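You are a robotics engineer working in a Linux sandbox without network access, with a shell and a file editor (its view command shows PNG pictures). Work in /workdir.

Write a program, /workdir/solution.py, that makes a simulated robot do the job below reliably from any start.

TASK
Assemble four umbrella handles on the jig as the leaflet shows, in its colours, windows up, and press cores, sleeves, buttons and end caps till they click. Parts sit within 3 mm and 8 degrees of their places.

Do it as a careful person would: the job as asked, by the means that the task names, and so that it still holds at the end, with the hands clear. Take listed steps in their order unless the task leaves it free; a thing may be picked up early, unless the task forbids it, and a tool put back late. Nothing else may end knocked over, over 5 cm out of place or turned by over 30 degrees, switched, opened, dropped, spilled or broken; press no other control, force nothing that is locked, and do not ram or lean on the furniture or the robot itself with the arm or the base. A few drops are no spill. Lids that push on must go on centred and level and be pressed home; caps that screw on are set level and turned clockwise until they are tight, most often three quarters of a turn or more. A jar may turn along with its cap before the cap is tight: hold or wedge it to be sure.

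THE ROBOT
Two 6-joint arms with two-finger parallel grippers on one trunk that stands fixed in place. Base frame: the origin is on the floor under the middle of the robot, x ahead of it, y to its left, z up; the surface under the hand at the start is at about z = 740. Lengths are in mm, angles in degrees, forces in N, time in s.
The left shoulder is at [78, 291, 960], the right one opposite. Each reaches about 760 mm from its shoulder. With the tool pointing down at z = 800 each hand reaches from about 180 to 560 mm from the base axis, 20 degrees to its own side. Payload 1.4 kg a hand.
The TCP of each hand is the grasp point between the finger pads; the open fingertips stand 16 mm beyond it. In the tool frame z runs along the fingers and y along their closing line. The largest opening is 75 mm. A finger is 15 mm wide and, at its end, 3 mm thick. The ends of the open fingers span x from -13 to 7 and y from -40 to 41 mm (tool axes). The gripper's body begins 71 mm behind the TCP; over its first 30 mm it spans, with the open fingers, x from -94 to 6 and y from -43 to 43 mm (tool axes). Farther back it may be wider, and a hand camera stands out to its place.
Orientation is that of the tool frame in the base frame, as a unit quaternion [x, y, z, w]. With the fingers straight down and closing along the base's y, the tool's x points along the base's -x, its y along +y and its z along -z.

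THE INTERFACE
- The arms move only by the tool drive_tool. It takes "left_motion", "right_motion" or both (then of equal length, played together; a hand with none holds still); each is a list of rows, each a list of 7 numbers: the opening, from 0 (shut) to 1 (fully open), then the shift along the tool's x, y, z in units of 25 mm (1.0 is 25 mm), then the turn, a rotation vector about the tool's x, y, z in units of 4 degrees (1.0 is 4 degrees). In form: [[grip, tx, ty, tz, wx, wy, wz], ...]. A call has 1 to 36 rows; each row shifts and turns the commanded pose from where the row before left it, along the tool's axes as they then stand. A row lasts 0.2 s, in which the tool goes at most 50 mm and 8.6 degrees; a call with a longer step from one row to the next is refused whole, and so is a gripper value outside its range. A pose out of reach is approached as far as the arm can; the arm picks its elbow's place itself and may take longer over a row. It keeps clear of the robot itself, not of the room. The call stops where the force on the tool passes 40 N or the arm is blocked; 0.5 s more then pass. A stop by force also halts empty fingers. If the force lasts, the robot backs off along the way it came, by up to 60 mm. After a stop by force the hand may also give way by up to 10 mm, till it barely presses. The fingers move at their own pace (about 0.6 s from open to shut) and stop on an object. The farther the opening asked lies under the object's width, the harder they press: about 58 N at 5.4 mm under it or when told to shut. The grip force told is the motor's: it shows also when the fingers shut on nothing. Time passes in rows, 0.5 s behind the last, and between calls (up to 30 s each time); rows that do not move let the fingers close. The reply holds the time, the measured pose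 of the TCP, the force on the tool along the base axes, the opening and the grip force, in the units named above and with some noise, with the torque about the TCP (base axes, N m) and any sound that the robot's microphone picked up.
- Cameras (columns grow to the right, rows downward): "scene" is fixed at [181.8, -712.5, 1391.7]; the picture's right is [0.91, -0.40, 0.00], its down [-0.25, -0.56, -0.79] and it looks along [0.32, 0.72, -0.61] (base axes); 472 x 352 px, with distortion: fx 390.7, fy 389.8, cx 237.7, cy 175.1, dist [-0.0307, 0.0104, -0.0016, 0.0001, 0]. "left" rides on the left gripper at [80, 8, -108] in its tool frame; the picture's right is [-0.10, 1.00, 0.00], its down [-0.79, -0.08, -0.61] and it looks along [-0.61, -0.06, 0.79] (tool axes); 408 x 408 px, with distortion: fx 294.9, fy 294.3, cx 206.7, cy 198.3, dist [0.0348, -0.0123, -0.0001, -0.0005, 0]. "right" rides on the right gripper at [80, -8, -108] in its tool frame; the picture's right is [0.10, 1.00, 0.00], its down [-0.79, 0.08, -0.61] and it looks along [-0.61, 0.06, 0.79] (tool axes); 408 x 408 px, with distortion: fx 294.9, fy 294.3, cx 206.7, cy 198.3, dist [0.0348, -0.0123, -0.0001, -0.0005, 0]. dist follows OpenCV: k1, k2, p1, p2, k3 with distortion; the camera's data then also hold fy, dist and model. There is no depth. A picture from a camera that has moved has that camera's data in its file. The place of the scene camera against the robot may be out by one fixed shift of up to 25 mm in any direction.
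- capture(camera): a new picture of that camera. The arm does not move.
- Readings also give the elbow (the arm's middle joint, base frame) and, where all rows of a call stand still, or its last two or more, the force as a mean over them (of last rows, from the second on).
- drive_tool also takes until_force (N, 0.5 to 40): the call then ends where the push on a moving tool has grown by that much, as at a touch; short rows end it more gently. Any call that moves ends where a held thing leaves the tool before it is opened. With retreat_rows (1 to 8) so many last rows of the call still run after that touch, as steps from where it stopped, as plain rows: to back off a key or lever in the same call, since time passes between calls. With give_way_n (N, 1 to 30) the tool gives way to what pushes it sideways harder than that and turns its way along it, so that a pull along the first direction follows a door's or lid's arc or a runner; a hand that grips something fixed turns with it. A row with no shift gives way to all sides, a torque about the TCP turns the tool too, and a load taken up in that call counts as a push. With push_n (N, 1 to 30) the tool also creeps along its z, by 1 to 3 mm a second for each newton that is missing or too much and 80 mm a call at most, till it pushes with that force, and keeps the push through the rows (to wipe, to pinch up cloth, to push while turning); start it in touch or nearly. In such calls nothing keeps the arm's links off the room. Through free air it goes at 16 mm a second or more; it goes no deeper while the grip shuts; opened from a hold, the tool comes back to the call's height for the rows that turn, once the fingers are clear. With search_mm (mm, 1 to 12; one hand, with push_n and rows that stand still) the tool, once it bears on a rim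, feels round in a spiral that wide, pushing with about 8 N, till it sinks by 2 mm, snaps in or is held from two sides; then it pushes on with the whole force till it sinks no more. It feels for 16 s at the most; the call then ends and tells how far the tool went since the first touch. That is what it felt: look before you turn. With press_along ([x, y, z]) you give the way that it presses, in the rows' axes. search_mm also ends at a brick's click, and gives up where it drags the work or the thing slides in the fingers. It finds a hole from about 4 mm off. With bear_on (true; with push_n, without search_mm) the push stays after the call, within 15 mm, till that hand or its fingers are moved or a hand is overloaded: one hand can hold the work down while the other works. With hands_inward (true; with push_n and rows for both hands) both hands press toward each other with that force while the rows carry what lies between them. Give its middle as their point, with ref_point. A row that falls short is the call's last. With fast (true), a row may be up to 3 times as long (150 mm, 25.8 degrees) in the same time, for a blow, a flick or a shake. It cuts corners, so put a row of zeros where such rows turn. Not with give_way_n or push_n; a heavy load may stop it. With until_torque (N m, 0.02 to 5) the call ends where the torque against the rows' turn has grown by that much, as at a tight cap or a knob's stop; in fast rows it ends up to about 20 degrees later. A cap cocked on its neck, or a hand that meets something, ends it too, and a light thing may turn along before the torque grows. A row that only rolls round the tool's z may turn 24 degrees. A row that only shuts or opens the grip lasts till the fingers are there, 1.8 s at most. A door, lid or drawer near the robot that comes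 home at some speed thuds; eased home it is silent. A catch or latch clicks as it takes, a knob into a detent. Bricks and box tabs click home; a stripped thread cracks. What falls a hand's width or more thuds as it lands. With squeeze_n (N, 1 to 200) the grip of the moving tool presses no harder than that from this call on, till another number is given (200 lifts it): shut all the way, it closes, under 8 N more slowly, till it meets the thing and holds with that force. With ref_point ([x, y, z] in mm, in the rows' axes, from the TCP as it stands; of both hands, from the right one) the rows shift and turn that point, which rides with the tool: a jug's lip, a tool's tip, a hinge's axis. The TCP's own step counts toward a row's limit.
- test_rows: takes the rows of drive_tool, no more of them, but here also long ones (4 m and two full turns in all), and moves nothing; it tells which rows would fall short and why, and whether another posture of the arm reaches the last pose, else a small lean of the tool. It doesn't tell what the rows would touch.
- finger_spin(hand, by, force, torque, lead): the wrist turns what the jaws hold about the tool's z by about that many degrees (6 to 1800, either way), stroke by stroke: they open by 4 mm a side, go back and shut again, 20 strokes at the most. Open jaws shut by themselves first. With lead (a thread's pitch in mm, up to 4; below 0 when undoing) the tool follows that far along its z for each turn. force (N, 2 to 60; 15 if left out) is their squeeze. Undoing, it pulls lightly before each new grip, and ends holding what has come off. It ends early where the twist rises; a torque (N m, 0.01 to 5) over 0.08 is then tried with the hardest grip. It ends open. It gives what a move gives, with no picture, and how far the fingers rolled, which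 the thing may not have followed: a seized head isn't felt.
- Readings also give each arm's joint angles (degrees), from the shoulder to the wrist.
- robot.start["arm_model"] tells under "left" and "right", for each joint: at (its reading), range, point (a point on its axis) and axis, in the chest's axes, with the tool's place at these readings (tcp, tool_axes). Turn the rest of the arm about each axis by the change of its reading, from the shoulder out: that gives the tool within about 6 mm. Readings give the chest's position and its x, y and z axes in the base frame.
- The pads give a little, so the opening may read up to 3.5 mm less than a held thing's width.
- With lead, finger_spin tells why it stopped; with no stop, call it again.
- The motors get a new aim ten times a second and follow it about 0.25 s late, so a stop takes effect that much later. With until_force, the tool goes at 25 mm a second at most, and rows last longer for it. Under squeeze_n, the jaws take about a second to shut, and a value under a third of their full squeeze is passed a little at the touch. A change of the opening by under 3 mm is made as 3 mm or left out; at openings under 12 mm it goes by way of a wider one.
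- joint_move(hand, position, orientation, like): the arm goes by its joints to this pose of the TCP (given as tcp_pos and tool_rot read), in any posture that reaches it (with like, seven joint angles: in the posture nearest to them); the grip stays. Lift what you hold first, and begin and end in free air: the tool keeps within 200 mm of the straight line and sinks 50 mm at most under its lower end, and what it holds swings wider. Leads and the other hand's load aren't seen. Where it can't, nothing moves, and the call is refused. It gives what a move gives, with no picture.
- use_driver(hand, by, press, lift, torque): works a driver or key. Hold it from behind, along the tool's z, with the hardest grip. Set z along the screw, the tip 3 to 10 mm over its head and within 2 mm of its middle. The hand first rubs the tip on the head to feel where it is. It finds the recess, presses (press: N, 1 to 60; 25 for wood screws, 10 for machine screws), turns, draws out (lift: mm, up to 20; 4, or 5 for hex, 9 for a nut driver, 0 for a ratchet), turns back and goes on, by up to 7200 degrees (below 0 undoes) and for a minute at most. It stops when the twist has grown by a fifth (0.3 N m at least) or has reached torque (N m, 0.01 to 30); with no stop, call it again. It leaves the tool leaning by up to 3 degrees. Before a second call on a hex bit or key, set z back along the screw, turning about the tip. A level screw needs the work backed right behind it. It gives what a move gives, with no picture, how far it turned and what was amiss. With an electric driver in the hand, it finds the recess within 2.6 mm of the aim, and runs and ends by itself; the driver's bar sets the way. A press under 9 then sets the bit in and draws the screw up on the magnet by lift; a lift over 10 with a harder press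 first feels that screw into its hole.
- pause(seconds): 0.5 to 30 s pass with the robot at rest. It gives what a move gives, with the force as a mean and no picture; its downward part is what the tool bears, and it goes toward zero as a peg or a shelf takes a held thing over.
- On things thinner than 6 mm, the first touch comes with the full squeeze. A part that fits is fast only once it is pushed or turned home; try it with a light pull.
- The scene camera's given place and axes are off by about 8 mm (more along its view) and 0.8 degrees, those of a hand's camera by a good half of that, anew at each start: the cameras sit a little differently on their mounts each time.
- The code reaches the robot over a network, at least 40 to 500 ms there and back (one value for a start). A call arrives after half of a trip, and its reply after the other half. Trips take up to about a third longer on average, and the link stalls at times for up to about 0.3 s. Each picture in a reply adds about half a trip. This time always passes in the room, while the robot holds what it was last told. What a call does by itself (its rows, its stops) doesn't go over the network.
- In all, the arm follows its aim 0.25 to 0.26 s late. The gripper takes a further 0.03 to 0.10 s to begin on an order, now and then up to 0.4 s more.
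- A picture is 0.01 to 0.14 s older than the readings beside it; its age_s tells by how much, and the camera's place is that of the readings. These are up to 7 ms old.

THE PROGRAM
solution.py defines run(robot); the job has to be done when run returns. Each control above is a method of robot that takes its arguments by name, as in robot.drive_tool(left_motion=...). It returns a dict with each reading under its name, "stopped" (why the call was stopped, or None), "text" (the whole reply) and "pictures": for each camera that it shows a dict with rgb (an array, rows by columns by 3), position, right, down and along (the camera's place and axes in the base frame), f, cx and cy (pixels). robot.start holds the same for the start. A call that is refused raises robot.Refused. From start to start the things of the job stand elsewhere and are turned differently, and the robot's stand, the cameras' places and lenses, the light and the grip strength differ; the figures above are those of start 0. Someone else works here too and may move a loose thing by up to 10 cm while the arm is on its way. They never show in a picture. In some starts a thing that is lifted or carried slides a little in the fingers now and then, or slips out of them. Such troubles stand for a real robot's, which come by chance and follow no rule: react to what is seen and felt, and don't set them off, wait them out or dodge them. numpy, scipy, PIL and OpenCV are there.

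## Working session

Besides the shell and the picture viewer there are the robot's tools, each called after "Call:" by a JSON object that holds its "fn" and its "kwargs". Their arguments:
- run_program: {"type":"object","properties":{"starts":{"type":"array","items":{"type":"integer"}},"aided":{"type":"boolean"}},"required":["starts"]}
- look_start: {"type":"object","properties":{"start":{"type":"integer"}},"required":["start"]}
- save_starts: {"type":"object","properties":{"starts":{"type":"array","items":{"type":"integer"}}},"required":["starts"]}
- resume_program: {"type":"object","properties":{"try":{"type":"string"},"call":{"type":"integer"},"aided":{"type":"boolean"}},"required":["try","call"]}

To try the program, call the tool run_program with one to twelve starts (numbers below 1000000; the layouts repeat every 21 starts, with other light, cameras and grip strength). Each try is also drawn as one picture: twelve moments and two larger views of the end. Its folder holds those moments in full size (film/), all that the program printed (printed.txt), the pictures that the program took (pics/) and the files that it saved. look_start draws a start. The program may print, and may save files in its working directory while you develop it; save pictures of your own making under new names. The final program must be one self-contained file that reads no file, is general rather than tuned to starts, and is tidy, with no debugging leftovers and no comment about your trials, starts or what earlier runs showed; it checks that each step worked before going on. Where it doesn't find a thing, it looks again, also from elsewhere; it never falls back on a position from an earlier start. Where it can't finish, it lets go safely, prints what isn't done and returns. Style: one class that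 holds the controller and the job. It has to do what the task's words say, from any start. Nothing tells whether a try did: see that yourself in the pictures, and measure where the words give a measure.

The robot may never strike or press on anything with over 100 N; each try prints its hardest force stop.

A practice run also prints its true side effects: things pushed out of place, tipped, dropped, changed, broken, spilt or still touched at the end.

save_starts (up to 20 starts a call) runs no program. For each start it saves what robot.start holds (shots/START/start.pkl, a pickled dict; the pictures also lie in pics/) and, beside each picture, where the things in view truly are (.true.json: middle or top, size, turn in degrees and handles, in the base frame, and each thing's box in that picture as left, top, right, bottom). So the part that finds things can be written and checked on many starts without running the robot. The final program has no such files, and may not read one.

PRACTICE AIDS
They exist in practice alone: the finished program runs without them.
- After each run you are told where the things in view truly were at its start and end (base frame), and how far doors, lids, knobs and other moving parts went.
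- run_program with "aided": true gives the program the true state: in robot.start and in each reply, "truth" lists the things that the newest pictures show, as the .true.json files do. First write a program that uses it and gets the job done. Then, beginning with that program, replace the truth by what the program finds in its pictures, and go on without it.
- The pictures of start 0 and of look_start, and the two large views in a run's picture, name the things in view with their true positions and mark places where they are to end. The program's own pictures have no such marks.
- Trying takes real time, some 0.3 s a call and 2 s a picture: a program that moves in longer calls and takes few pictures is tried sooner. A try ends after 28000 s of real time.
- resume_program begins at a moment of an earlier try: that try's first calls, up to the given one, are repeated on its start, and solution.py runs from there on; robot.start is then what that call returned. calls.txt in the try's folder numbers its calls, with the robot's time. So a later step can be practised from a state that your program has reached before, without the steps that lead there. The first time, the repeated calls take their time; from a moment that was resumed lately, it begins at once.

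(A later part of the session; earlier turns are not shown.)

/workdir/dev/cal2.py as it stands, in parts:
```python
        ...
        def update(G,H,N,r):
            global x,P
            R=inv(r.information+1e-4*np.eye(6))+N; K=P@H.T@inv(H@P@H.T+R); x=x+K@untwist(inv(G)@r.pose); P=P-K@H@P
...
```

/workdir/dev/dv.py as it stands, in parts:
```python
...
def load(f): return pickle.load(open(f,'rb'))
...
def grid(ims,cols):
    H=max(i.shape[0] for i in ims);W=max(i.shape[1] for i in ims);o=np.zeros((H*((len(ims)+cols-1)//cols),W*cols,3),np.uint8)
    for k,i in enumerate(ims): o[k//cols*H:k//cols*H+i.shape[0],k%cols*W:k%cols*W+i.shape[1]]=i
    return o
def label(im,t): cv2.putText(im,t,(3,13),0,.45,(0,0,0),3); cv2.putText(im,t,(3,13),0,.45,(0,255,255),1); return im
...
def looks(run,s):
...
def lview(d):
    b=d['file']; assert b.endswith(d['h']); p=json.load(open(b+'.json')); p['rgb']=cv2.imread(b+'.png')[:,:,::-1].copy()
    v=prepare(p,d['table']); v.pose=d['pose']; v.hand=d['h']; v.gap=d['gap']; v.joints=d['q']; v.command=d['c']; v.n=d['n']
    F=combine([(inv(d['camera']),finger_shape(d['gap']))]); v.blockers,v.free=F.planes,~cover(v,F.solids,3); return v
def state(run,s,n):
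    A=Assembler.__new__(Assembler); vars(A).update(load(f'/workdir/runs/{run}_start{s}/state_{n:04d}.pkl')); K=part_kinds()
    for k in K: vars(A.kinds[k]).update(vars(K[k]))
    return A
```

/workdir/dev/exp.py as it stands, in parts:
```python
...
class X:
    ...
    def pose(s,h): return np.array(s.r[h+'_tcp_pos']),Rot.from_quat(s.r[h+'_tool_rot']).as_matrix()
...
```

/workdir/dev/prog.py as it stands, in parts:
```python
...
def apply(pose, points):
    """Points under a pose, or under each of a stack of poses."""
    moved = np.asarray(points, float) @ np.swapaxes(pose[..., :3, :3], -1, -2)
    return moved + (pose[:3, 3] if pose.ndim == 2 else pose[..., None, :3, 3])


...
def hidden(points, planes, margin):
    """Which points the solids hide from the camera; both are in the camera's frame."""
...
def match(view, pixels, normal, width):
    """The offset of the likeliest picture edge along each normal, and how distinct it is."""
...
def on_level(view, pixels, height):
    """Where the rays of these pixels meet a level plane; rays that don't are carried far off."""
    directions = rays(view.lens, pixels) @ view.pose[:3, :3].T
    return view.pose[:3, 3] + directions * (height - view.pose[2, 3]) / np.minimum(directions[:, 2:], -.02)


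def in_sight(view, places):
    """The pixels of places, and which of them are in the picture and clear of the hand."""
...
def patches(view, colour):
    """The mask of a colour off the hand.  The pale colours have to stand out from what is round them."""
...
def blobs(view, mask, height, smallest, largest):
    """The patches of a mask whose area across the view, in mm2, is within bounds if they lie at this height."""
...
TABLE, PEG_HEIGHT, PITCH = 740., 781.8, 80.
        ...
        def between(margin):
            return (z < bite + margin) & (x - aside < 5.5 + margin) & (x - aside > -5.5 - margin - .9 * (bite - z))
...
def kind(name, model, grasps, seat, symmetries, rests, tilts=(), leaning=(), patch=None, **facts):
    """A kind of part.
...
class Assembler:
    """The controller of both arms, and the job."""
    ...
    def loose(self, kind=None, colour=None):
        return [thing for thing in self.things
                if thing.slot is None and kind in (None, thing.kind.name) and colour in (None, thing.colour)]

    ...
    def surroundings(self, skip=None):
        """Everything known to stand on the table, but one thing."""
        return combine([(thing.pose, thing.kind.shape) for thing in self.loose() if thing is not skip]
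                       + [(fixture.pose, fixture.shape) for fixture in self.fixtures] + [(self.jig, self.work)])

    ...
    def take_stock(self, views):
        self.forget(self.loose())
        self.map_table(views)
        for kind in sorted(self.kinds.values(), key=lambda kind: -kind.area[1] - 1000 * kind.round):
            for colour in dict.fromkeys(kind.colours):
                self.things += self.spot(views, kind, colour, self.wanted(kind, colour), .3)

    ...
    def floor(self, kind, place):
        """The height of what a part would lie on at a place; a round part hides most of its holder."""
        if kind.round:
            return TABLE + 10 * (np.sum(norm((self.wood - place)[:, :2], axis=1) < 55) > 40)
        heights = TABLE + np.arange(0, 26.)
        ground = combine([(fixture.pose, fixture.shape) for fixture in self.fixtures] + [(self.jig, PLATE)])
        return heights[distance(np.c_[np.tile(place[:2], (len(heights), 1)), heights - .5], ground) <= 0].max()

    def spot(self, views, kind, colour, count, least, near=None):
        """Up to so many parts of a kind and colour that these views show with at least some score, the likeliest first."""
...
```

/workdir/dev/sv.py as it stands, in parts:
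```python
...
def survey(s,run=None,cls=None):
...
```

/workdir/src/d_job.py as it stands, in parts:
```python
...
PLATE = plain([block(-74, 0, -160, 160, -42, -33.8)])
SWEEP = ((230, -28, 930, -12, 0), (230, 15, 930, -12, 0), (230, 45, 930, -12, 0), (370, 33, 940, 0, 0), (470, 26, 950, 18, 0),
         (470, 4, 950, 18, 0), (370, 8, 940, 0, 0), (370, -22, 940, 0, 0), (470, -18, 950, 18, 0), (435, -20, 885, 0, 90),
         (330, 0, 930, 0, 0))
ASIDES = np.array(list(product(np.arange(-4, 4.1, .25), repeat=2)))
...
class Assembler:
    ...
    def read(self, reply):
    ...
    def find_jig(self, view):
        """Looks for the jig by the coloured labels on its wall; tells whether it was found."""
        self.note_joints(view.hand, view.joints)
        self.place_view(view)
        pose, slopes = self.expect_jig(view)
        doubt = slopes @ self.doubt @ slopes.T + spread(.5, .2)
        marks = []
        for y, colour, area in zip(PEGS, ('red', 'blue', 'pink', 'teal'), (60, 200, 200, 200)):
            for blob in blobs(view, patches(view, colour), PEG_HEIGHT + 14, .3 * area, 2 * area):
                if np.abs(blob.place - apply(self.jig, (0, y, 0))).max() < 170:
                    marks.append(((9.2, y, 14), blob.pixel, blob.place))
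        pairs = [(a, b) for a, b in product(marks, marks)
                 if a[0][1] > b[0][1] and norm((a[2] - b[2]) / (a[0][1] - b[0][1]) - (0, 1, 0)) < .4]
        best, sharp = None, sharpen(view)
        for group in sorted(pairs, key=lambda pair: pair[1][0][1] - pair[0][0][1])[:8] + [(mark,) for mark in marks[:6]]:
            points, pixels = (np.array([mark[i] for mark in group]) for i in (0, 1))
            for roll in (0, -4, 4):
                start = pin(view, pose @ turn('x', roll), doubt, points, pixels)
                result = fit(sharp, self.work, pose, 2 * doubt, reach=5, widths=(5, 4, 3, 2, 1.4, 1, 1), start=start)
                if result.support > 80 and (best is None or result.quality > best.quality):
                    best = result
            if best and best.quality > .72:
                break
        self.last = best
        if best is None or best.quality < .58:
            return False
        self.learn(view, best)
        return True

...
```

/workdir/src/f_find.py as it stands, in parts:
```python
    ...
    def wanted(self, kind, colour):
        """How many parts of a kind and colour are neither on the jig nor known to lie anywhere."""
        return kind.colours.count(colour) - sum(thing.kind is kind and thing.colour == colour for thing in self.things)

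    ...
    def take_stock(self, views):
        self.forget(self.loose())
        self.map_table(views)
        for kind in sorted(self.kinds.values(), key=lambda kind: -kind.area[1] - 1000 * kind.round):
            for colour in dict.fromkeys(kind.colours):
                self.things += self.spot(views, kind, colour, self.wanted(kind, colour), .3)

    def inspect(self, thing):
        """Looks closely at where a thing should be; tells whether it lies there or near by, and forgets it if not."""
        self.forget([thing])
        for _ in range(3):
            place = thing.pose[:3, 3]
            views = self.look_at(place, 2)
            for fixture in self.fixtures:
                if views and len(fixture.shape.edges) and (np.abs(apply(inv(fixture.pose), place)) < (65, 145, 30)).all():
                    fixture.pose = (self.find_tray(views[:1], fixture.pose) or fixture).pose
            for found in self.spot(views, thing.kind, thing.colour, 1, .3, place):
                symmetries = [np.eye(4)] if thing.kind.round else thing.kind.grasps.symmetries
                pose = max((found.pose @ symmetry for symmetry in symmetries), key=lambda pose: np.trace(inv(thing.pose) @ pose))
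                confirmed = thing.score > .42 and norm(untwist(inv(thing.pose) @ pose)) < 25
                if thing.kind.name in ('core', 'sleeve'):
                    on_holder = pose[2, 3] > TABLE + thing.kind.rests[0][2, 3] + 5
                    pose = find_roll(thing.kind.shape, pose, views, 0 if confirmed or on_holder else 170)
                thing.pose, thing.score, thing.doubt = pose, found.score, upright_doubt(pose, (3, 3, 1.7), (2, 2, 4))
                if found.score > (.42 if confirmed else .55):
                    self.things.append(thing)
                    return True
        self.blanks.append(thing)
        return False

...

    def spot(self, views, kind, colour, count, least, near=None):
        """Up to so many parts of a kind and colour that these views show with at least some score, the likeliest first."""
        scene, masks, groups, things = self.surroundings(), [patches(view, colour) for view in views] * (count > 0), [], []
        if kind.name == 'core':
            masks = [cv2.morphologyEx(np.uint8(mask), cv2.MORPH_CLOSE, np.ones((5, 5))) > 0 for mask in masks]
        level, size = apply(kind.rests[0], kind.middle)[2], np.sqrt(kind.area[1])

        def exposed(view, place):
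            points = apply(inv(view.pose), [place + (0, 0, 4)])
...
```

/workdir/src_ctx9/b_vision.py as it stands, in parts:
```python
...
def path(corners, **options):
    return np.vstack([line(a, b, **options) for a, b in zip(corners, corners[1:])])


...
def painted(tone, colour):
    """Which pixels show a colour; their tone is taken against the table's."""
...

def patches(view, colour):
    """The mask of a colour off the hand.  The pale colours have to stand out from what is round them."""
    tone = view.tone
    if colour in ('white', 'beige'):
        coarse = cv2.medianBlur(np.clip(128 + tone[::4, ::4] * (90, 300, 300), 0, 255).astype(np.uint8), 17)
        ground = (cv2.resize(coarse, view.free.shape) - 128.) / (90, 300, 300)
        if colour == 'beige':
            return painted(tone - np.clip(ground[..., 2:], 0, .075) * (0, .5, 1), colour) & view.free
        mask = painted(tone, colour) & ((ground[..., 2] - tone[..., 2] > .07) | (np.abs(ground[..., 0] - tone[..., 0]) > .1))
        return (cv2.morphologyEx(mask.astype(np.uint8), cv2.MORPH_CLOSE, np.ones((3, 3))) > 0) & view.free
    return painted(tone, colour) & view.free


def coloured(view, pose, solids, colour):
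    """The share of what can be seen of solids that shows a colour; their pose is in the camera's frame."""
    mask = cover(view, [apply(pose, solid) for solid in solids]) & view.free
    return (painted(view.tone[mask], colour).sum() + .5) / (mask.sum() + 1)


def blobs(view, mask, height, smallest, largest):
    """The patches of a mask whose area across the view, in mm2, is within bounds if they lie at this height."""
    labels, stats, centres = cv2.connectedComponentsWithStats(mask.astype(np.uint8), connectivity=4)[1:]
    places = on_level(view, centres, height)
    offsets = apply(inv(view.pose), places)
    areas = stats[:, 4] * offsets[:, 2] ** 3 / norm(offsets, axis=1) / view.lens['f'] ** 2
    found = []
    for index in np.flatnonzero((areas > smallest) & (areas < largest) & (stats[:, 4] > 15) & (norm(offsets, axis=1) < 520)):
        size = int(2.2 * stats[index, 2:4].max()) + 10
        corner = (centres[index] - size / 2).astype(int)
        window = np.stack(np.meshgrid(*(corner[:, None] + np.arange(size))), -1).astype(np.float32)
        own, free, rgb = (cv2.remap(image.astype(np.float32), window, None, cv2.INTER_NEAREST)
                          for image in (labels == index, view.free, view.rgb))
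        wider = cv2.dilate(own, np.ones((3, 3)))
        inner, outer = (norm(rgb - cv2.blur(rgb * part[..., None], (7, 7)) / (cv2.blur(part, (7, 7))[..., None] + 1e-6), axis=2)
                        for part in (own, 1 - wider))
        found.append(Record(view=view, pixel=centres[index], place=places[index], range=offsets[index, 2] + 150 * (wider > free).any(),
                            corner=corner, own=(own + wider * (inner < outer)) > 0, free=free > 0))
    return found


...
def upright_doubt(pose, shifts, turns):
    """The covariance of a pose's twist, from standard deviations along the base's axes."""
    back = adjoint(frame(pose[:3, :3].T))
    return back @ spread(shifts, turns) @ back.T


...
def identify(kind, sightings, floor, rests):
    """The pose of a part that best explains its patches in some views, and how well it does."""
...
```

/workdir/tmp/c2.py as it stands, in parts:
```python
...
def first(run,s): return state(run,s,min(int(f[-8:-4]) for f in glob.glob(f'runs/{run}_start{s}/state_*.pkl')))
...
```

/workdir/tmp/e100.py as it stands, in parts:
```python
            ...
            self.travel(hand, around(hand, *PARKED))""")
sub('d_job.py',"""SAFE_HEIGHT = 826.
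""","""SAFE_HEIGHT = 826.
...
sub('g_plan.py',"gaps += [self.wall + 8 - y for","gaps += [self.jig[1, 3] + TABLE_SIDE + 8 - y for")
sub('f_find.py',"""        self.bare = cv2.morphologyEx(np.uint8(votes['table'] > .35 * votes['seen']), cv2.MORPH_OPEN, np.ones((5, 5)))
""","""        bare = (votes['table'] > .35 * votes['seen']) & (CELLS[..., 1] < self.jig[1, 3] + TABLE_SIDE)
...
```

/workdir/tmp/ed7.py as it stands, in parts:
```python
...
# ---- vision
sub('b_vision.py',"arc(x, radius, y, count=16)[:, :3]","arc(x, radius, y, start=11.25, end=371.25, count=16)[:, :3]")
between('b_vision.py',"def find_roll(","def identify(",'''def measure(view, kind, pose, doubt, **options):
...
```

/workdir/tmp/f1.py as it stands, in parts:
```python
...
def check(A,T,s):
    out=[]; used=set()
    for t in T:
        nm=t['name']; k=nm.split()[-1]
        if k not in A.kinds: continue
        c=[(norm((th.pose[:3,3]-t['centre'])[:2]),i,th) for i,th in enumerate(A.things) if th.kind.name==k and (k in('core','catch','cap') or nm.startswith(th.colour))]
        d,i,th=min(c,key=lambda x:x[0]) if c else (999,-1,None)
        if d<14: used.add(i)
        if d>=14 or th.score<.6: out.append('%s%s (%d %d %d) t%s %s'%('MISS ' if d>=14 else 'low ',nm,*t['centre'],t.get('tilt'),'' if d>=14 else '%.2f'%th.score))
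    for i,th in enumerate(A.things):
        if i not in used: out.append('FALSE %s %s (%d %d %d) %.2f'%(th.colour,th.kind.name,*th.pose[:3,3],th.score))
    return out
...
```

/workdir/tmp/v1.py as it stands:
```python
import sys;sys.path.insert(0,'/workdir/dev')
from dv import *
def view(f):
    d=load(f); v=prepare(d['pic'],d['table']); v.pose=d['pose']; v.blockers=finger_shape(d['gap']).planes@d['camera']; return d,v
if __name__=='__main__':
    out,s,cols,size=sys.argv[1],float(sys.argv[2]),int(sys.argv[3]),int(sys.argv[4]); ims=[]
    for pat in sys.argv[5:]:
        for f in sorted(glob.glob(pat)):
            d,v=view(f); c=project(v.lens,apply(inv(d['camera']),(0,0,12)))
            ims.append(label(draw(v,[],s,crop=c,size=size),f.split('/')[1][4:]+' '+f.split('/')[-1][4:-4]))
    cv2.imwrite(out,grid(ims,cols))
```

View /workdir/tmp/o.png

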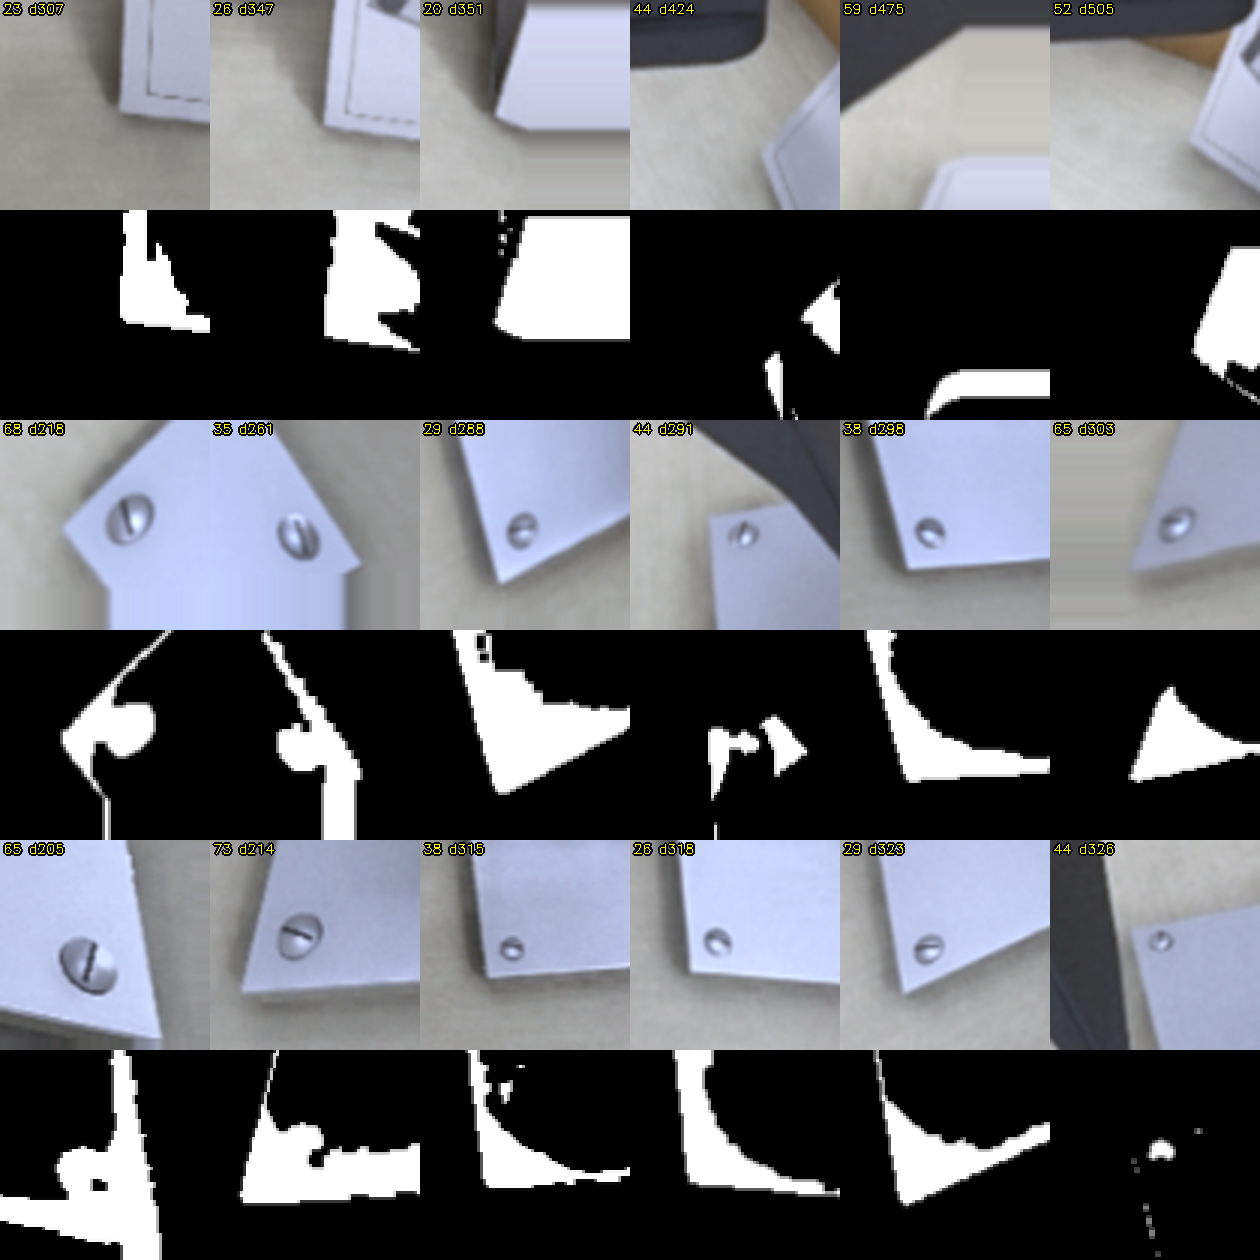

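```bash
cd /workdir && cat > tmp/f7.py <<'E'
# collect inspect events of small parts: (state, views, kind, colour, near, truth)
from v1 import *
import re
def events(run,s):
    R=f'runs/{run}_start{s}'; L=looks(run,s); D={}
    for d in L: D.setdefault(d['n'],d)
    S=sorted(int(f[-8:-4]) for f in glob.glob(R+'/state_*')); out=[]
    for l in open(R+'/out.txt'):
        m=re.match(r'  inspect\[(\d+)\+(\d+)\] (\w+) (\w+) \((\S+) (\S+) (\S+)\)',l)
        if m and m[4] in('catch','button'):
            n,k=int(m[1]),int(m[2]); ns=[x for x in sorted(D) if n<x<=n+k][:2]
            if len(ns)==2 and S:
                st=max([x for x in S if x<=n] or [S[0]]); near=np.float64(m.groups()[4:7])
                T=[t for x in ns for t in D[x]['truth'] or [] if t['name']==m[3]+' '+m[4] and norm(t['centre']-near)<30]
                out.append(dict(run=run,s=s,st=st,ds=[D[x] for x in ns],kind=m[4],colour=m[3],near=near,true=T[0] if T else None))
    return out
E=[]
for s in (28,31,36,38,39,40,29,43,37,27):
    ev=events('025',s); seen=[]
    for e in ev:
        key=(e['kind'],e['colour'],tuple(np.round((e['true']['centre'] if e['true'] else e['near']/np.float64(4)),0)))
        if seen.count(key)<2: E.append(e)
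        seen.append(key)
pickle.dump(E,open('tmp/insp.pkl','wb')); print(len(E),sum(e['true'] is not None for e in E))
E
python tmp/f7.py; cat > tmp/f8.py <<'E'
from v1 import *
E=load('tmp/insp.pkl'); cache={}
def prep(e):
    key=(e['run'],e['s'],e['st'])
    if key not in cache: cache[key]=state(*key)
    A=Assembler.__new__(Assembler); vars(A).update(vars(cache[key])); A.blanks=[]
    A.things=[t for t in A.things if t.slot is not None or not(t.kind.name==e['kind'] and t.colour==e['colour'] and norm(t.pose[:3,3]-e['near'])<25)]
    return A,[lview(d) for d in e['ds']]
if __name__=='__main__':
    res=[]
    for i,e in enumerate(E):
        if len(sys.argv)>1 and e['colour'] not in sys.argv[1:]: continue
        A,V=prep(e); r=A.spot(V,A.kinds[e['kind']],e['colour'],1,0,e['near']); t=e['true']
        sc=r[0].score if r else 0; d=norm((r[0].pose[:3,3]-(t['centre'] if t else e['near']))[:2]) if r else 99
        tilt=np.degrees(np.arccos(abs(r[0].pose[2,2]))) if r else -1; ok=bool(t) and d<28 and abs(min(t['tilt'],180-t['tilt'])-tilt)<25
        res.append((e['colour'],bool(t),ok,sc))
        if (t and (not ok or sc<.6)) or (not t and sc>.42): print(i,e['s'],e['ds'][0]['n'],e['colour'],'TRUE' if t else 'none',e['near'],t and t['tilt'],'-> %.2f d%.0f tilt %.0f'%(sc,d,tilt))
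    for c in dict.fromkeys(r[0] for r in res): print(c,'true',np.percentile([r[3]*r[2] for r in res if r[0]==c and r[1]],[0,10,25,50]),sum(r[0]==c and r[1] for r in res))
E
time python tmp/f8.py
```

```text
233 186
2 28 526 beige TRUE [440. 253. 800.] 20 -> 0.00 d99 tilt -1
6 28 694 beige none [275. 179. 754.] None -> 0.59 d28 tilt 77
32 31 84 beige TRUE [552.  -9. 753.] 0 -> 0.51 d11 tilt 2
33 31 96 beige none [558. -28. 763.] None -> 0.62 d21 tilt 2
43 31 1516 white none [451. 151. 754.] None -> 0.46 d68 tilt 89
45 31 1637 white none [453. -49. 751.] None -> 0.77 d96 tilt 0
46 31 1643 white none [451.  47. 748.] None -> 0.47 d82 tilt 1
47 31 1703 white none [449.  93. 752.] None -> 0.43 d109 tilt 0
52 31 2003 white none [507. -91. 752.] None -> 0.45 d63 tilt 1
61 36 523 beige TRUE [ 548. -422.  752.] 0 -> 0.90 d31 tilt 0
62 36 541 beige none [ 545. -426.  751.] None -> 0.91 d1 tilt 1
66 36 670 beige TRUE [ 584. -348.  752.] 0 -> 0.85 d30 tilt 1
68 36 914 white none [480. -56. 748.] None -> 0.43 d99 tilt 90
69 36 927 black none [510.  90. 753.] None -> 0.53 d1 tilt 2
70 36 933 black none [510.  89. 752.] None -> 0.78 d3 tilt 2
73 36 1351 white TRUE [314.  66. 743.] 0 -> 0.00 d99 tilt -1
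85 36 2129 yellow none [ 563. -150.  745.] None -> 0.95 d3 tilt 1
87 36 2167 yellow TRUE [ 563. -147.  742.] 0 -> 0.91 d29 tilt 1
89 38 101 yellow TRUE [ 560. -112.  743.] 0 -> 0.59 d10 tilt 90
90 38 111 yellow TRUE [ 572. -103.  751.] 0 -> 0.00 d99 tilt -1
98 38 834 red none [313.  64. 744.] None -> 0.67 d89 tilt 1
113 38 1351 yellow TRUE [ 494. -533.  743.] 0 -> 0.89 d28 tilt 2
114 38 1370 yellow TRUE [ 484. -542.  744.] 0 -> 0.89 d28 tilt 1
115 38 1389 yellow TRUE [ 467. -541.  743.] 0 -> 0.93 d29 tilt 3
116 38 1408 yellow TRUE [ 470. -536.  744.] 0 -> 0.91 d28 tilt 1
117 38 1427 yellow TRUE [ 473. -538.  746.] 0 -> 0.90 d29 tilt 3
119 38 1467 yellow TRUE [ 443. -534.  745.] 0 -> 0.95 d28 tilt 2
121 38 1505 yellow TRUE [ 442. -532.  743.] 0 -> 0.93 d29 tilt 1
123 38 1543 yellow TRUE [ 432. -529.  745.] 0 -> 0.91 d28 tilt 1
126 38 1678 yellow none [305.  59. 746.] None -> 0.91 d2 tilt 2
127 39 80 beige TRUE [500.  18. 760.] 0 -> 0.36 d2 tilt 1
136 39 556 beige TRUE [508.  18. 755.] 77 -> 0.00 d99 tilt -1
138 39 675 beige TRUE [512.  19. 754.] 77 -> 0.00 d99 tilt -1
147 40 1063 beige TRUE [483. 253. 797.] 12 -> 0.00 d99 tilt -1
148 40 1076 beige TRUE [ 460. -157.  752.] 90 -> 0.00 d99 tilt -1
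161 40 1670 beige TRUE [478. 125. 761.] 0 -> 0.58 d15 tilt 4
163 29 82 beige TRUE [585. -32. 746.] 0 -> 0.00 d99 tilt -1
167 29 244 beige TRUE [ 516. -255.  752.] 77 -> 0.35 d6 tilt 2
171 29 886 beige TRUE [ 521. -264.  747.] 77 -> 0.39 d11 tilt 4
193 37 77 beige TRUE [480.  -7. 762.] 0 -> 0.57 d13 tilt 1
227 27 1466 yellow none [310.  56. 745.] None -> 0.90 d8 tilt 2
228 27 1604 yellow none [ 310. -428.  747.] None -> 0.84 d15 tilt 3
229 27 1721 yellow none [187. 117. 779.] None -> 0.77 d48 tilt 3
beige true [0.   0.   0.72 0.82] 87
white true [0.   0.66 0.68 0.76] 30
red true [0.67 0.76 0.81 0.9 ] 20
black true [0.66 0.71 0.77 0.84] 18
yellow true [0.   0.   0.   0.84] 31
real	3m33.590s
user	3m31.105s
sys	0m1.757s
```

```bash
cd /workdir && cat > tmp/f9.py <<'E'
from f8 import *
ims=[]
for i in map(int,sys.argv[1:]):
    e=E[i]; A,V=prep(e); p=np.array(e['true']['centre']) if e['true'] else e['near']
    for v in V:
        u=in_sight(v,p)[0]; size=100; sc=1.6
        a=cv2.getRectSubPix(np.ascontiguousarray(np.clip(v.rgb[...,::-1]*1.1,0,255).astype(np.uint8)),(size,size),tuple(map(float,u)))
        M=patches(v,e['colour']); M=M if isinstance(M,list) else [M]; M=(M*3)[:3] if len(M)<2 else (M+[0*M[0]])[:3]
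        m=cv2.getRectSubPix(cv2.merge([np.uint8(x)*255 for x in M]),(size,size),tuple(map(float,u)))
        ims.append(label(np.ascontiguousarray(np.hstack([cv2.resize(x,None,fx=sc,fy=sc,interpolation=cv2.INTER_CUBIC)[::-1,::-1] for x in (a,m)])),'%d'%i))
cv2.imwrite('tmp/o.png',grid(ims,4))
E
python tmp/f9.py 32 73 89 90 127 136 138 148 161 163 167 171 193 70
```

```text
(no output)
```

View /workdir/tmp/o.png

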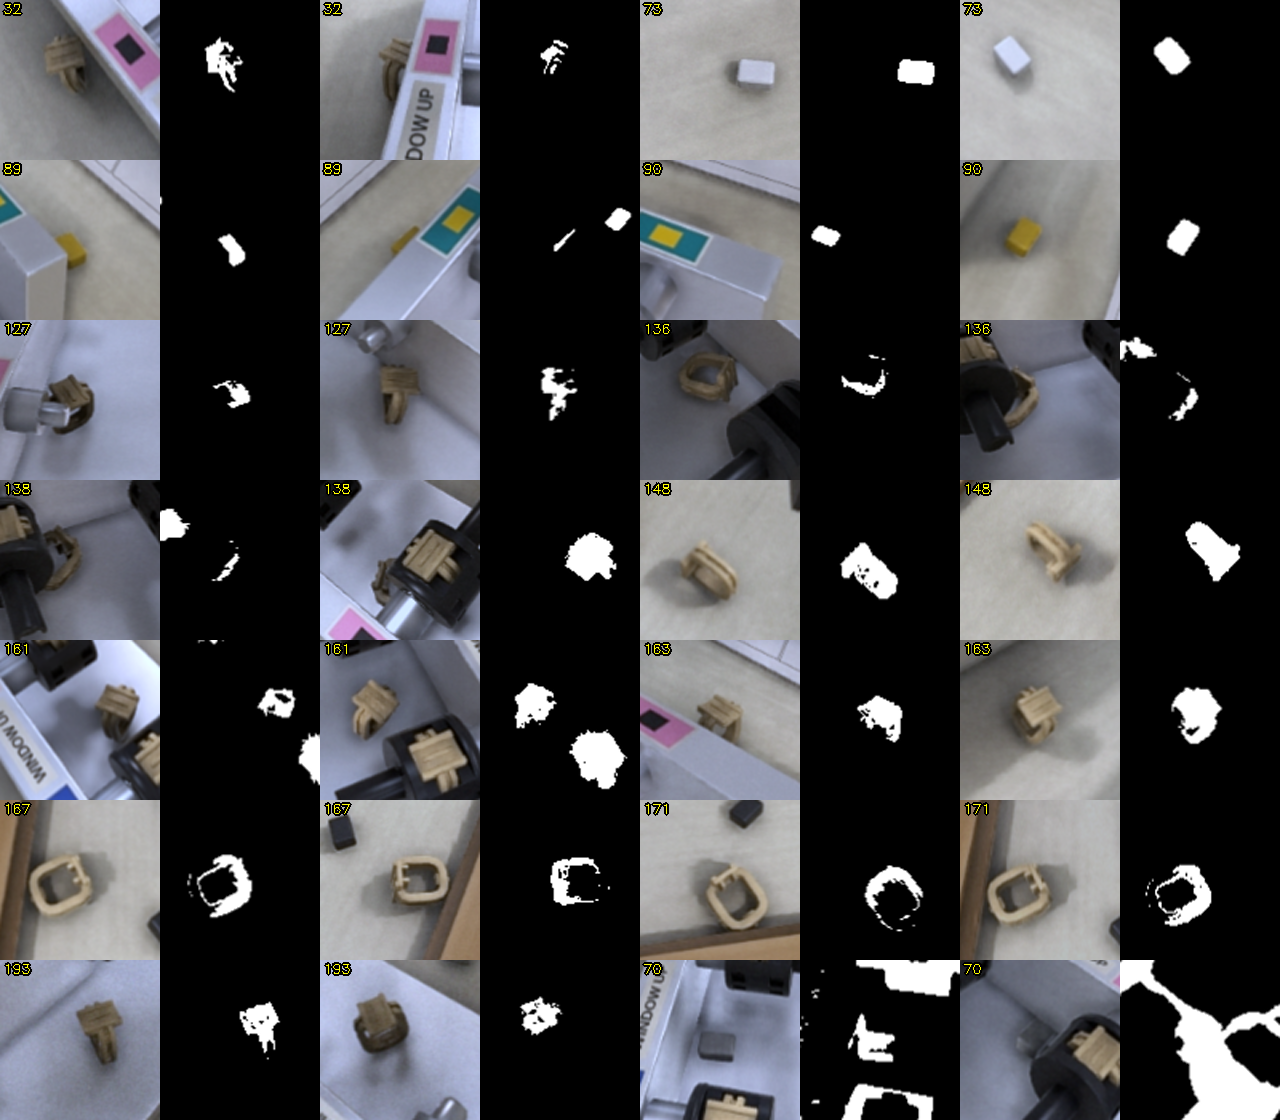

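```bash
cd /workdir && cat > tmp/f10.py <<'E'
from f8 import *
for i in (73,148,163,90):
    e=E[i]; A,V=prep(e); k=A.kinds[e['kind']]; print(i,e['near'],e['true']['centre'],[t.pose[:3,3] for t in A.loose(k.name)])
    for v in V:
        for b in blobs(v,patches(v,e['colour']),745+apply(k.rests[0],k.middle)[2],*k.area):
            if norm(b.place[:2]-e['near'][:2])<50:
                f=A.floor(k,b.place); p=on_level(v,b.pixel,f+apply(k.rests[0],k.middle)[2])[0]
                print('   ',v.n,p,f,'hidden',hidden(apply(inv(v.pose),[p+(0,0,4)]),A.surroundings().planes@v.pose,-1),cv2.pointPolygonTest(A.top,tuple(p[:2]),True))
# tones of buttons
for c in ('black','white'):
    L=[]
    for i,e in enumerate(E):
        if e['colour']==c and e['true']:
            A,V=prep(e); k=A.kinds['button']
            for v in V:
                B=[b for b in blobs(v,patches(v,c),749,*k.area) if norm(b.place[:2]-e['true']['centre'][:2])<25]
                if B: u=B[0].pixel.round().astype(int); L.append(np.median(v.tone[u[1]-4:u[1]+5,u[0]-4:u[0]+5,0]))
    print(c,np.sort(L))
E
python tmp/f10.py
```

```text
73 [314.  66. 743.] [316.0, 84.0, 744.0] [array([ 564.84, -147.42,  745.4 ]), array([309.15,  65.77, 743.1 ])]
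    1351 [313.98  66.82 743.87] 740.0 hidden [False] 89.78733794896542
    1353 [311.38  67.53 743.87] 740.0 hidden [False] 87.16063199980039
148 [ 460. -157.  752.] [443.0, -175.0, 751.0] [array([ 622.73, -353.92,  750.81]), array([ 434.06, -163.35,  750.35])]
    1076 [ 442.92 -166.14  752.86] 740.0 hidden [False] 223.05172522824896
    1078 [ 444.93 -168.47  752.86] 740.0 hidden [False] 224.97073628730965
163 [585. -32. 746.] [583.0, -8.0, 753.0] [array([ 548.57, -415.4 ,  751.79]), array([472.15, -83.44, 760.6 ]), array([575.95,  -8.62, 751.61])]
    82 [586.37  -7.35 752.86] 740.0 hidden [ True] 135.6331787109375
    84 [579.61  -6.53 752.86] 740.0 hidden [ True] 142.38958740234375
90 [ 572. -103.  751.] [572.0, -104.0, 744.0] [array([ 469.59, -349.31,  765.12]), array([ 431.7 , -466.98,  747.59]), array([304.43, 142.57, 743.53])]
    111 [564.99 -78.45 743.87] 740.0 hidden [False] 157.00909423828125
    113 [ 563.82 -106.08  743.87] 740.0 hidden [False] 158.17523193359375
black [-1.48 -1.48 -1.47 -1.45 -1.44 -1.44 -1.43 -1.4  -1.4  -1.38 -1.38 -1.38 -1.36 -1.36 -1.35 -1.34 -1.33 -1.33 -1.31 -1.3  -1.29 -1.28 -1.28 -1.28 -1.27 -1.25 -1.25 -1.25 -1.22 -1.16 -1.16 -1.06 -1.05
 -1.01 -0.97 -0.92]
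white [-0.19 -0.18 -0.12 -0.12 -0.12 -0.09 -0.09 -0.09 -0.09 -0.06 -0.06 -0.06 -0.05 -0.05 -0.04 -0.03 -0.01 -0.   -0.    0.    0.01  0.02  0.02  0.02  0.02  0.03  0.04  0.06  0.07  0.08  0.08  0.08  0.08
  0.09  0.1   0.1   0.1   0.1   0.1   0.12  0.12  0.13  0.13  0.13  0.14  0.14  0.15  0.16  0.16  0.16  0.17  0.17  0.18  0.19  0.2   0.22]
```

```bash
cd /workdir && sed -i "s/norm(t.pose\[:3,3\]-e\['near'\])<25/norm(t.pose[:3,3]-e['near'])<45/; s/d<28 and/d<36 and/" tmp/f8.py && cat > tmp/e101.py <<'E'
import sys; sys.path.insert(0,'tmp'); from ed1 import *
between('b_vision.py',"def patches(view, colour):","def coloured(",'''def patches(view, colour):
    """Masks of a colour off the hand.  The pale colours are hard to tell, so there are several, each made another way."""
    tone, masks = view.tone, [painted(view.tone, colour)]
    light, red, yellow = np.moveaxis(tone, -1, 0)
    if colour in ('white', 'beige'):
        coarse = cv2.medianBlur(np.clip(128 + tone[::4, ::4] * (90, 300, 300), 0, 255).astype(np.uint8), 17)
        ground = (cv2.resize(coarse, view.free.shape) - 128.) / (90, 300, 300)
        darker, warmer = ground[..., 0] - light, yellow - ground[..., 2]
    if colour == 'beige':
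        ridge = morph(red + yellow, cv2.MORPH_TOPHAT, 35)
        masks = [painted(tone - np.clip(ground[..., 2:], 0, .075) * (0, .5, 1), colour),
                 (ridge > .1) & (red + yellow > .05) & (red > .02) & (red < .06 + .55 * yellow) & (yellow < .6) & (light > -1.8)]
    if colour == 'white':
        grey = (ground[..., 2] < -.09) & (darker + 4 * warmer > .26) & (yellow < -.04) & (light > -1)
        masks = [morph(masks[0] & ((warmer < -.07) | (np.abs(darker) > .1)), cv2.MORPH_CLOSE, 3), morph(grey, cv2.MORPH_OPEN, 7)]
    return [mask & view.free for mask in masks]


def morph(image, operation, size):
    """A morphological operation with a square on a mask or a grey picture."""
    return cv2.morphologyEx(np.float32(image), operation, np.ones((size, size))).astype(image.dtype)


''')
E
python tmp/e101.py && python build.py && python tmp/f9.py 32 127 136 138 148 161 163 167 171 193 70 69 45 68
```

```text
(no output)
```

View /workdir/tmp/o.png

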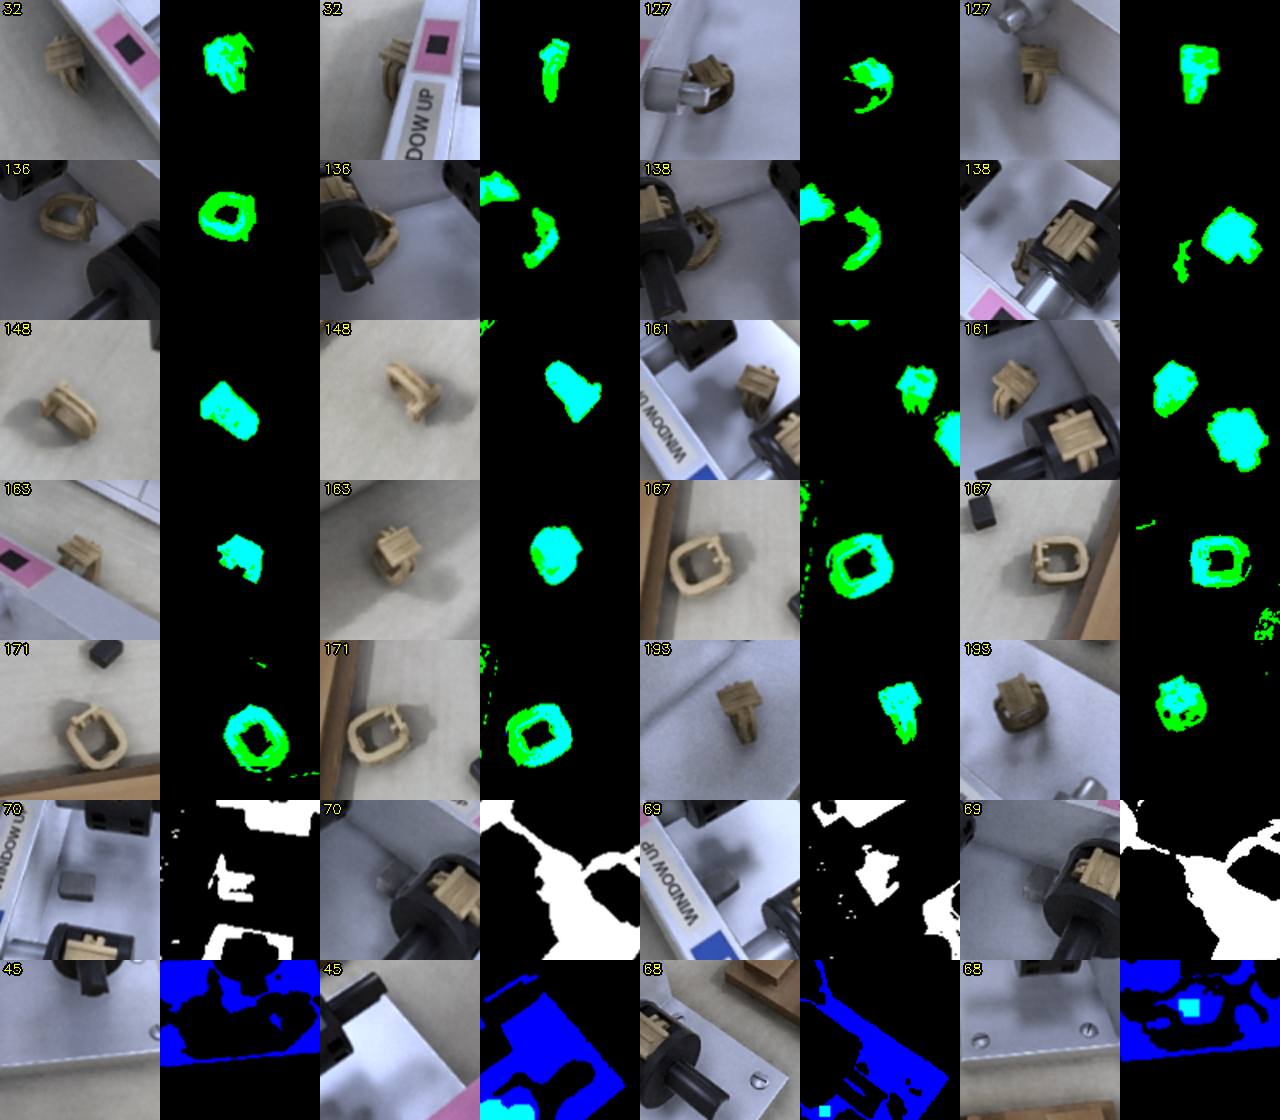

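```bash
cd /workdir && cat > tmp/e102.py <<'E'
import sys; sys.path.insert(0,'tmp'); from ed1 import *
sub('b_vision.py',"""        masks = [painted(tone - np.clip(ground[..., 2:], 0, .075) * (0, .5, 1), colour),
                 (ridge > .1) & (red + yellow > .05) & (red > .02) & (red < .06 + .55 * yellow) & (yellow < .6) & (light > -1.8)]
""","""        masks = [(ridge > .1) & (red + yellow > .05) & (red > .02) & (red < .06 + .55 * yellow) & (yellow < .6) & (light > -1.8),
                 painted(tone - np.clip(ground[..., 2:], 0, .075) * (0, .5, 1), colour)]
""")
sub('b_vision.py',"""        found.append(Record(view=view, pixel=centres[index], place=places[index], range=offsets[index, 2] + 150 * (wider > free).any(),
                            corner=corner, own=(own + wider * (inner < outer)) > 0, free=free > 0))
""","""        cut, rim = (wider > free).any(), cv2.dilate(own, np.ones((5, 5))) > wider
        found.append(Record(view=view, pixel=centres[index], place=places[index], range=offsets[index, 2] + 150 * cut, cut=cut,
                            corner=corner, own=(own + wider * (inner < outer)) > 0, free=free > 0,
                            vague=np.mean(inner[rim] < 11), light=np.median(view.tone[labels == index, 0])))
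""")
sub('b_vision.py','''if they lie at this height."""
''','''if they lie at this height.

    A patch is vague by the share of its rim that looks just like it.
    """
''')
s=open('src/f_find.py').read(); i=s.index("    def spot(")
open('src/f_find.py','w').write(s[:i]+'''    def candidates(self, views, masks, kind, near):
        """Groups of patches that may show one part of a kind, each with how many more views show it than don't; the best first."""
        scene, level, groups = self.surroundings(), apply(kind.rests[0], kind.middle)[2], []
        if kind.name == 'core':
            masks = [morph(mask, cv2.MORPH_CLOSE, 5) for mask in masks]

        def exposed(view, place):
            points = apply(inv(view.pose), [place + (0, 0, 4)])
            return in_sight(view, place)[1] and not hidden(points, scene.planes @ view.pose, -1)[0]

        def votes(group):
            place = group[0].place
            return len(group) - sum(exposed(view, place) and not cv2.getRectSubPix(np.uint8(mask), (21, 21), in_sight(view, place)[0]).any()
                                    for view, mask in zip(views, masks))

        found = [blob for view, mask in zip(views, masks) for blob in blobs(view, mask, TABLE + 5 + level, *kind.area)
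                 if kind.name != 'button' or blob.vague < .3]
        for blob in sorted(found, key=lambda blob: blob.range):
            blob.floor = self.floor(kind, blob.place)
            blob.place = on_level(blob.view, blob.pixel, blob.floor + level)[0]
            inside = cv2.pointPolygonTest(self.top, tuple(blob.place[:2]), True) > 4 and blob.floor < TABLE + 25
            if inside and (near is None or norm(blob.place - near) < 130) and exposed(blob.view, blob.place):
                group = next((group for group in groups if norm(group[0].place - blob.place) < 9 + np.sqrt(kind.area[1]) / 4), None)
                if group is None:
                    groups.append([blob])
                elif all(other.view is not blob.view for other in group):
                    group.append(blob)
        return sorted((pair for pair in zip(map(votes, groups), groups) if pair[0] > 0), key=lambda pair: -pair[0])

    def spot(self, views, kind, colour, count, near=None):
        """Up to so many parts of a kind and colour that these views show, the likeliest first."""
        things, chosen = [], []
        for masks in zip(*[patches(view, colour) for view in views] * (count > 0)):
            for vote, group in self.candidates(views, masks, kind, near)[:2 * count + 5]:
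                score, pose = identify(kind, group[:3], group[0].floor, kind.rests + kind.leaning * int(group[0].floor > TABLE + 9))
                score += .025 * min(vote - 3, 2) - (0 if near is None else min(norm((pose[:3, 3] - near)[:2]) / 200, .2))
                score -= .15 * sum(near is None and blank.kind is kind and norm((blank.pose - pose)[:3, 3]) < 15 for blank in self.blanks)
                if kind.name == 'button':
                    score -= .15 * group[0].cut + (colour == 'black') * np.clip(2 * (min(blob.light for blob in group) + .95), 0, .4)
                things.append(Record(kind=kind, colour=colour, pose=pose, slot=None, sides=None, moves=0, score=score,
                                     doubt=upright_doubt(pose, (3, 3, 1.7), (2, 2, 4))))
            chosen = []
            for thing in sorted(things, key=lambda thing: -thing.score):
                gaps = [norm((thing.pose - other.pose)[:3, 3]) for other in chosen + self.loose(kind.name)]
                if thing.score > .3 and min(gaps, default=np.inf) > .6 * np.sqrt(kind.area[1]):
                    chosen.append(thing)
            if sum(thing.score > .78 for thing in chosen) >= count:
                break
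        return chosen[:count]
''')
sub('f_find.py',"self.wanted(kind, colour), .3)","self.wanted(kind, colour))")
sub('f_find.py',"thing.colour, 1, .3, place)","thing.colour, 1, place)")
sub('d_job.py',"patches(view, colour), PEG","patches(view, colour)[0], PEG")
sub('d_job.py',"""SWEEP = ((230, -28, 930, -12, 0), (230, 15, 930, -12, 0), (230, 45, 930, -12, 0), (370, 33, 940, 0, 0), (470, 26, 950, 18, 0),
         (470, 4, 950, 18, 0), (370, 8, 940, 0, 0), (370, -22, 940, 0, 0), (470, -18, 950, 18, 0), (435, -20, 885, 0, 90),
         (330, 0, 930, 0, 0))""","""SWEEP = ((260, -35, 930, -12, -45), (230, -28, 930, -12, 0), (230, 15, 930, -12, 0), (230, 45, 930, -12, 0), (370, 33, 940, 0, 0),
         (470, 26, 950, 18, 0), (470, 4, 950, 18, 0), (370, 8, 940, 0, 0), (370, -22, 940, 0, 0), (470, -18, 950, 18, 0),
         (435, -20, 885, 0, 90), (330, 0, 930, 0, 0), (300, 25, 930, 0, -45))""")
E
python tmp/e102.py && python build.py && sed -i "s/e\['colour'\],1,0,e\['near'\]/e['colour'],1,e['near']/" tmp/f8.py && (python tmp/f8.py beige red > tmp/o1.txt 2>&1 &) ; time python tmp/f8.py white black yellow > tmp/o2.txt 2>&1; while pgrep -f f8.py >/dev/null; do sleep 2; done; cat tmp/o1.txt tmp/o2.txt
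```

```text
2 28 526 beige TRUE [440. 253. 800.] 20 -> 0.00 d99 tilt -1
6 28 694 beige none [275. 179. 754.] None -> 0.62 d94 tilt 77
33 31 96 beige none [558. -28. 763.] None -> 0.62 d21 tilt 2
62 36 541 beige none [ 545. -426.  751.] None -> 0.92 d1 tilt 1
98 38 834 red none [313.  64. 744.] None -> 0.67 d89 tilt 1
134 39 436 beige none [376.   7. 752.] None -> 0.56 d132 tilt 76
136 39 556 beige TRUE [508.  18. 755.] 77 -> 0.53 d10 tilt 90
138 39 675 beige TRUE [512.  19. 754.] 77 -> 0.39 d9 tilt 2
147 40 1063 beige TRUE [483. 253. 797.] 12 -> 0.50 d114 tilt 0
163 29 82 beige TRUE [585. -32. 746.] 0 -> 0.54 d2 tilt 0
beige true [0.   0.71 0.8  0.85] 87
red true [0.67 0.76 0.81 0.9 ] 20
21 28 1767 white none [504. 247. 750.] None -> 0.43 d55 tilt 90
45 31 1637 white none [453. -49. 751.] None -> 0.62 d96 tilt 0
52 31 2003 white none [507. -91. 752.] None -> 0.49 d65 tilt 0
73 36 1351 white TRUE [314.  66. 743.] 0 -> 0.00 d99 tilt -1
85 36 2129 yellow none [ 563. -150.  745.] None -> 0.95 d3 tilt 1
89 38 101 yellow TRUE [ 560. -112.  743.] 0 -> 0.59 d10 tilt 90
90 38 111 yellow TRUE [ 572. -103.  751.] 0 -> 0.00 d99 tilt -1
126 38 1678 yellow none [305.  59. 746.] None -> 0.91 d2 tilt 2
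227 27 1466 yellow none [310.  56. 745.] None -> 0.90 d8 tilt 2
228 27 1604 yellow none [ 310. -428.  747.] None -> 0.84 d15 tilt 3
229 27 1721 yellow none [187. 117. 779.] None -> 0.77 d48 tilt 3
white true [0.   0.66 0.68 0.76] 30
black true [0.62 0.71 0.77 0.84] 18
yellow true [0.   0.82 0.86 0.9 ] 31
real	2m11.785s
user	1m49.181s
sys	0m0.906s
```

```bash
cd /workdir && sed -i "s/if i not in used: out/if i not in used and not(th.kind.name=='cap' and th.score>.7): out/" tmp/f1.py && cat > tmp/f11.py <<'E'
from f1 import *
from sv import survey
for s in map(int,sys.argv[1:]):
    t=time.time(); A,V,T=survey(s); A.sightings=None; A.take_stock(V); print(s,'%.0fs'%(time.time()-t),'; '.join(check(A,T,s)),flush=True)
E
(python tmp/f1.py 025 28 31 36 38 39 40 29 43 37 27 > tmp/o1.txt 2>&1 &) ; python tmp/f11.py 0 2 3 4 5 9 11 12 13 14 > tmp/o2.txt 2>&1; while pgrep -f f1.py >/dev/null; do sleep 2; done; cat tmp/o1.txt tmp/o2.txt
```

```text
28 7 15s MISS sprung core (270 -94 767) t90 
31 10 18s 
36 15 16s 
38 17 16s 
39 18 19s 
40 19 17s 
29 8 19s 
43 1 17s 
37 16 20s 
27 6 13s 
0 16s 
2 14s 
3 15s 
4 15s MISS red button (525 -363 746) t90 ; FALSE red button (509 -369 747) 0.91
5 15s 
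9 16s MISS beige catch (601 -188 753) t0 ; FALSE beige catch (587 -193 752) 0.90
11 14s 
12 15s 
13 14s 
14 14s 
```

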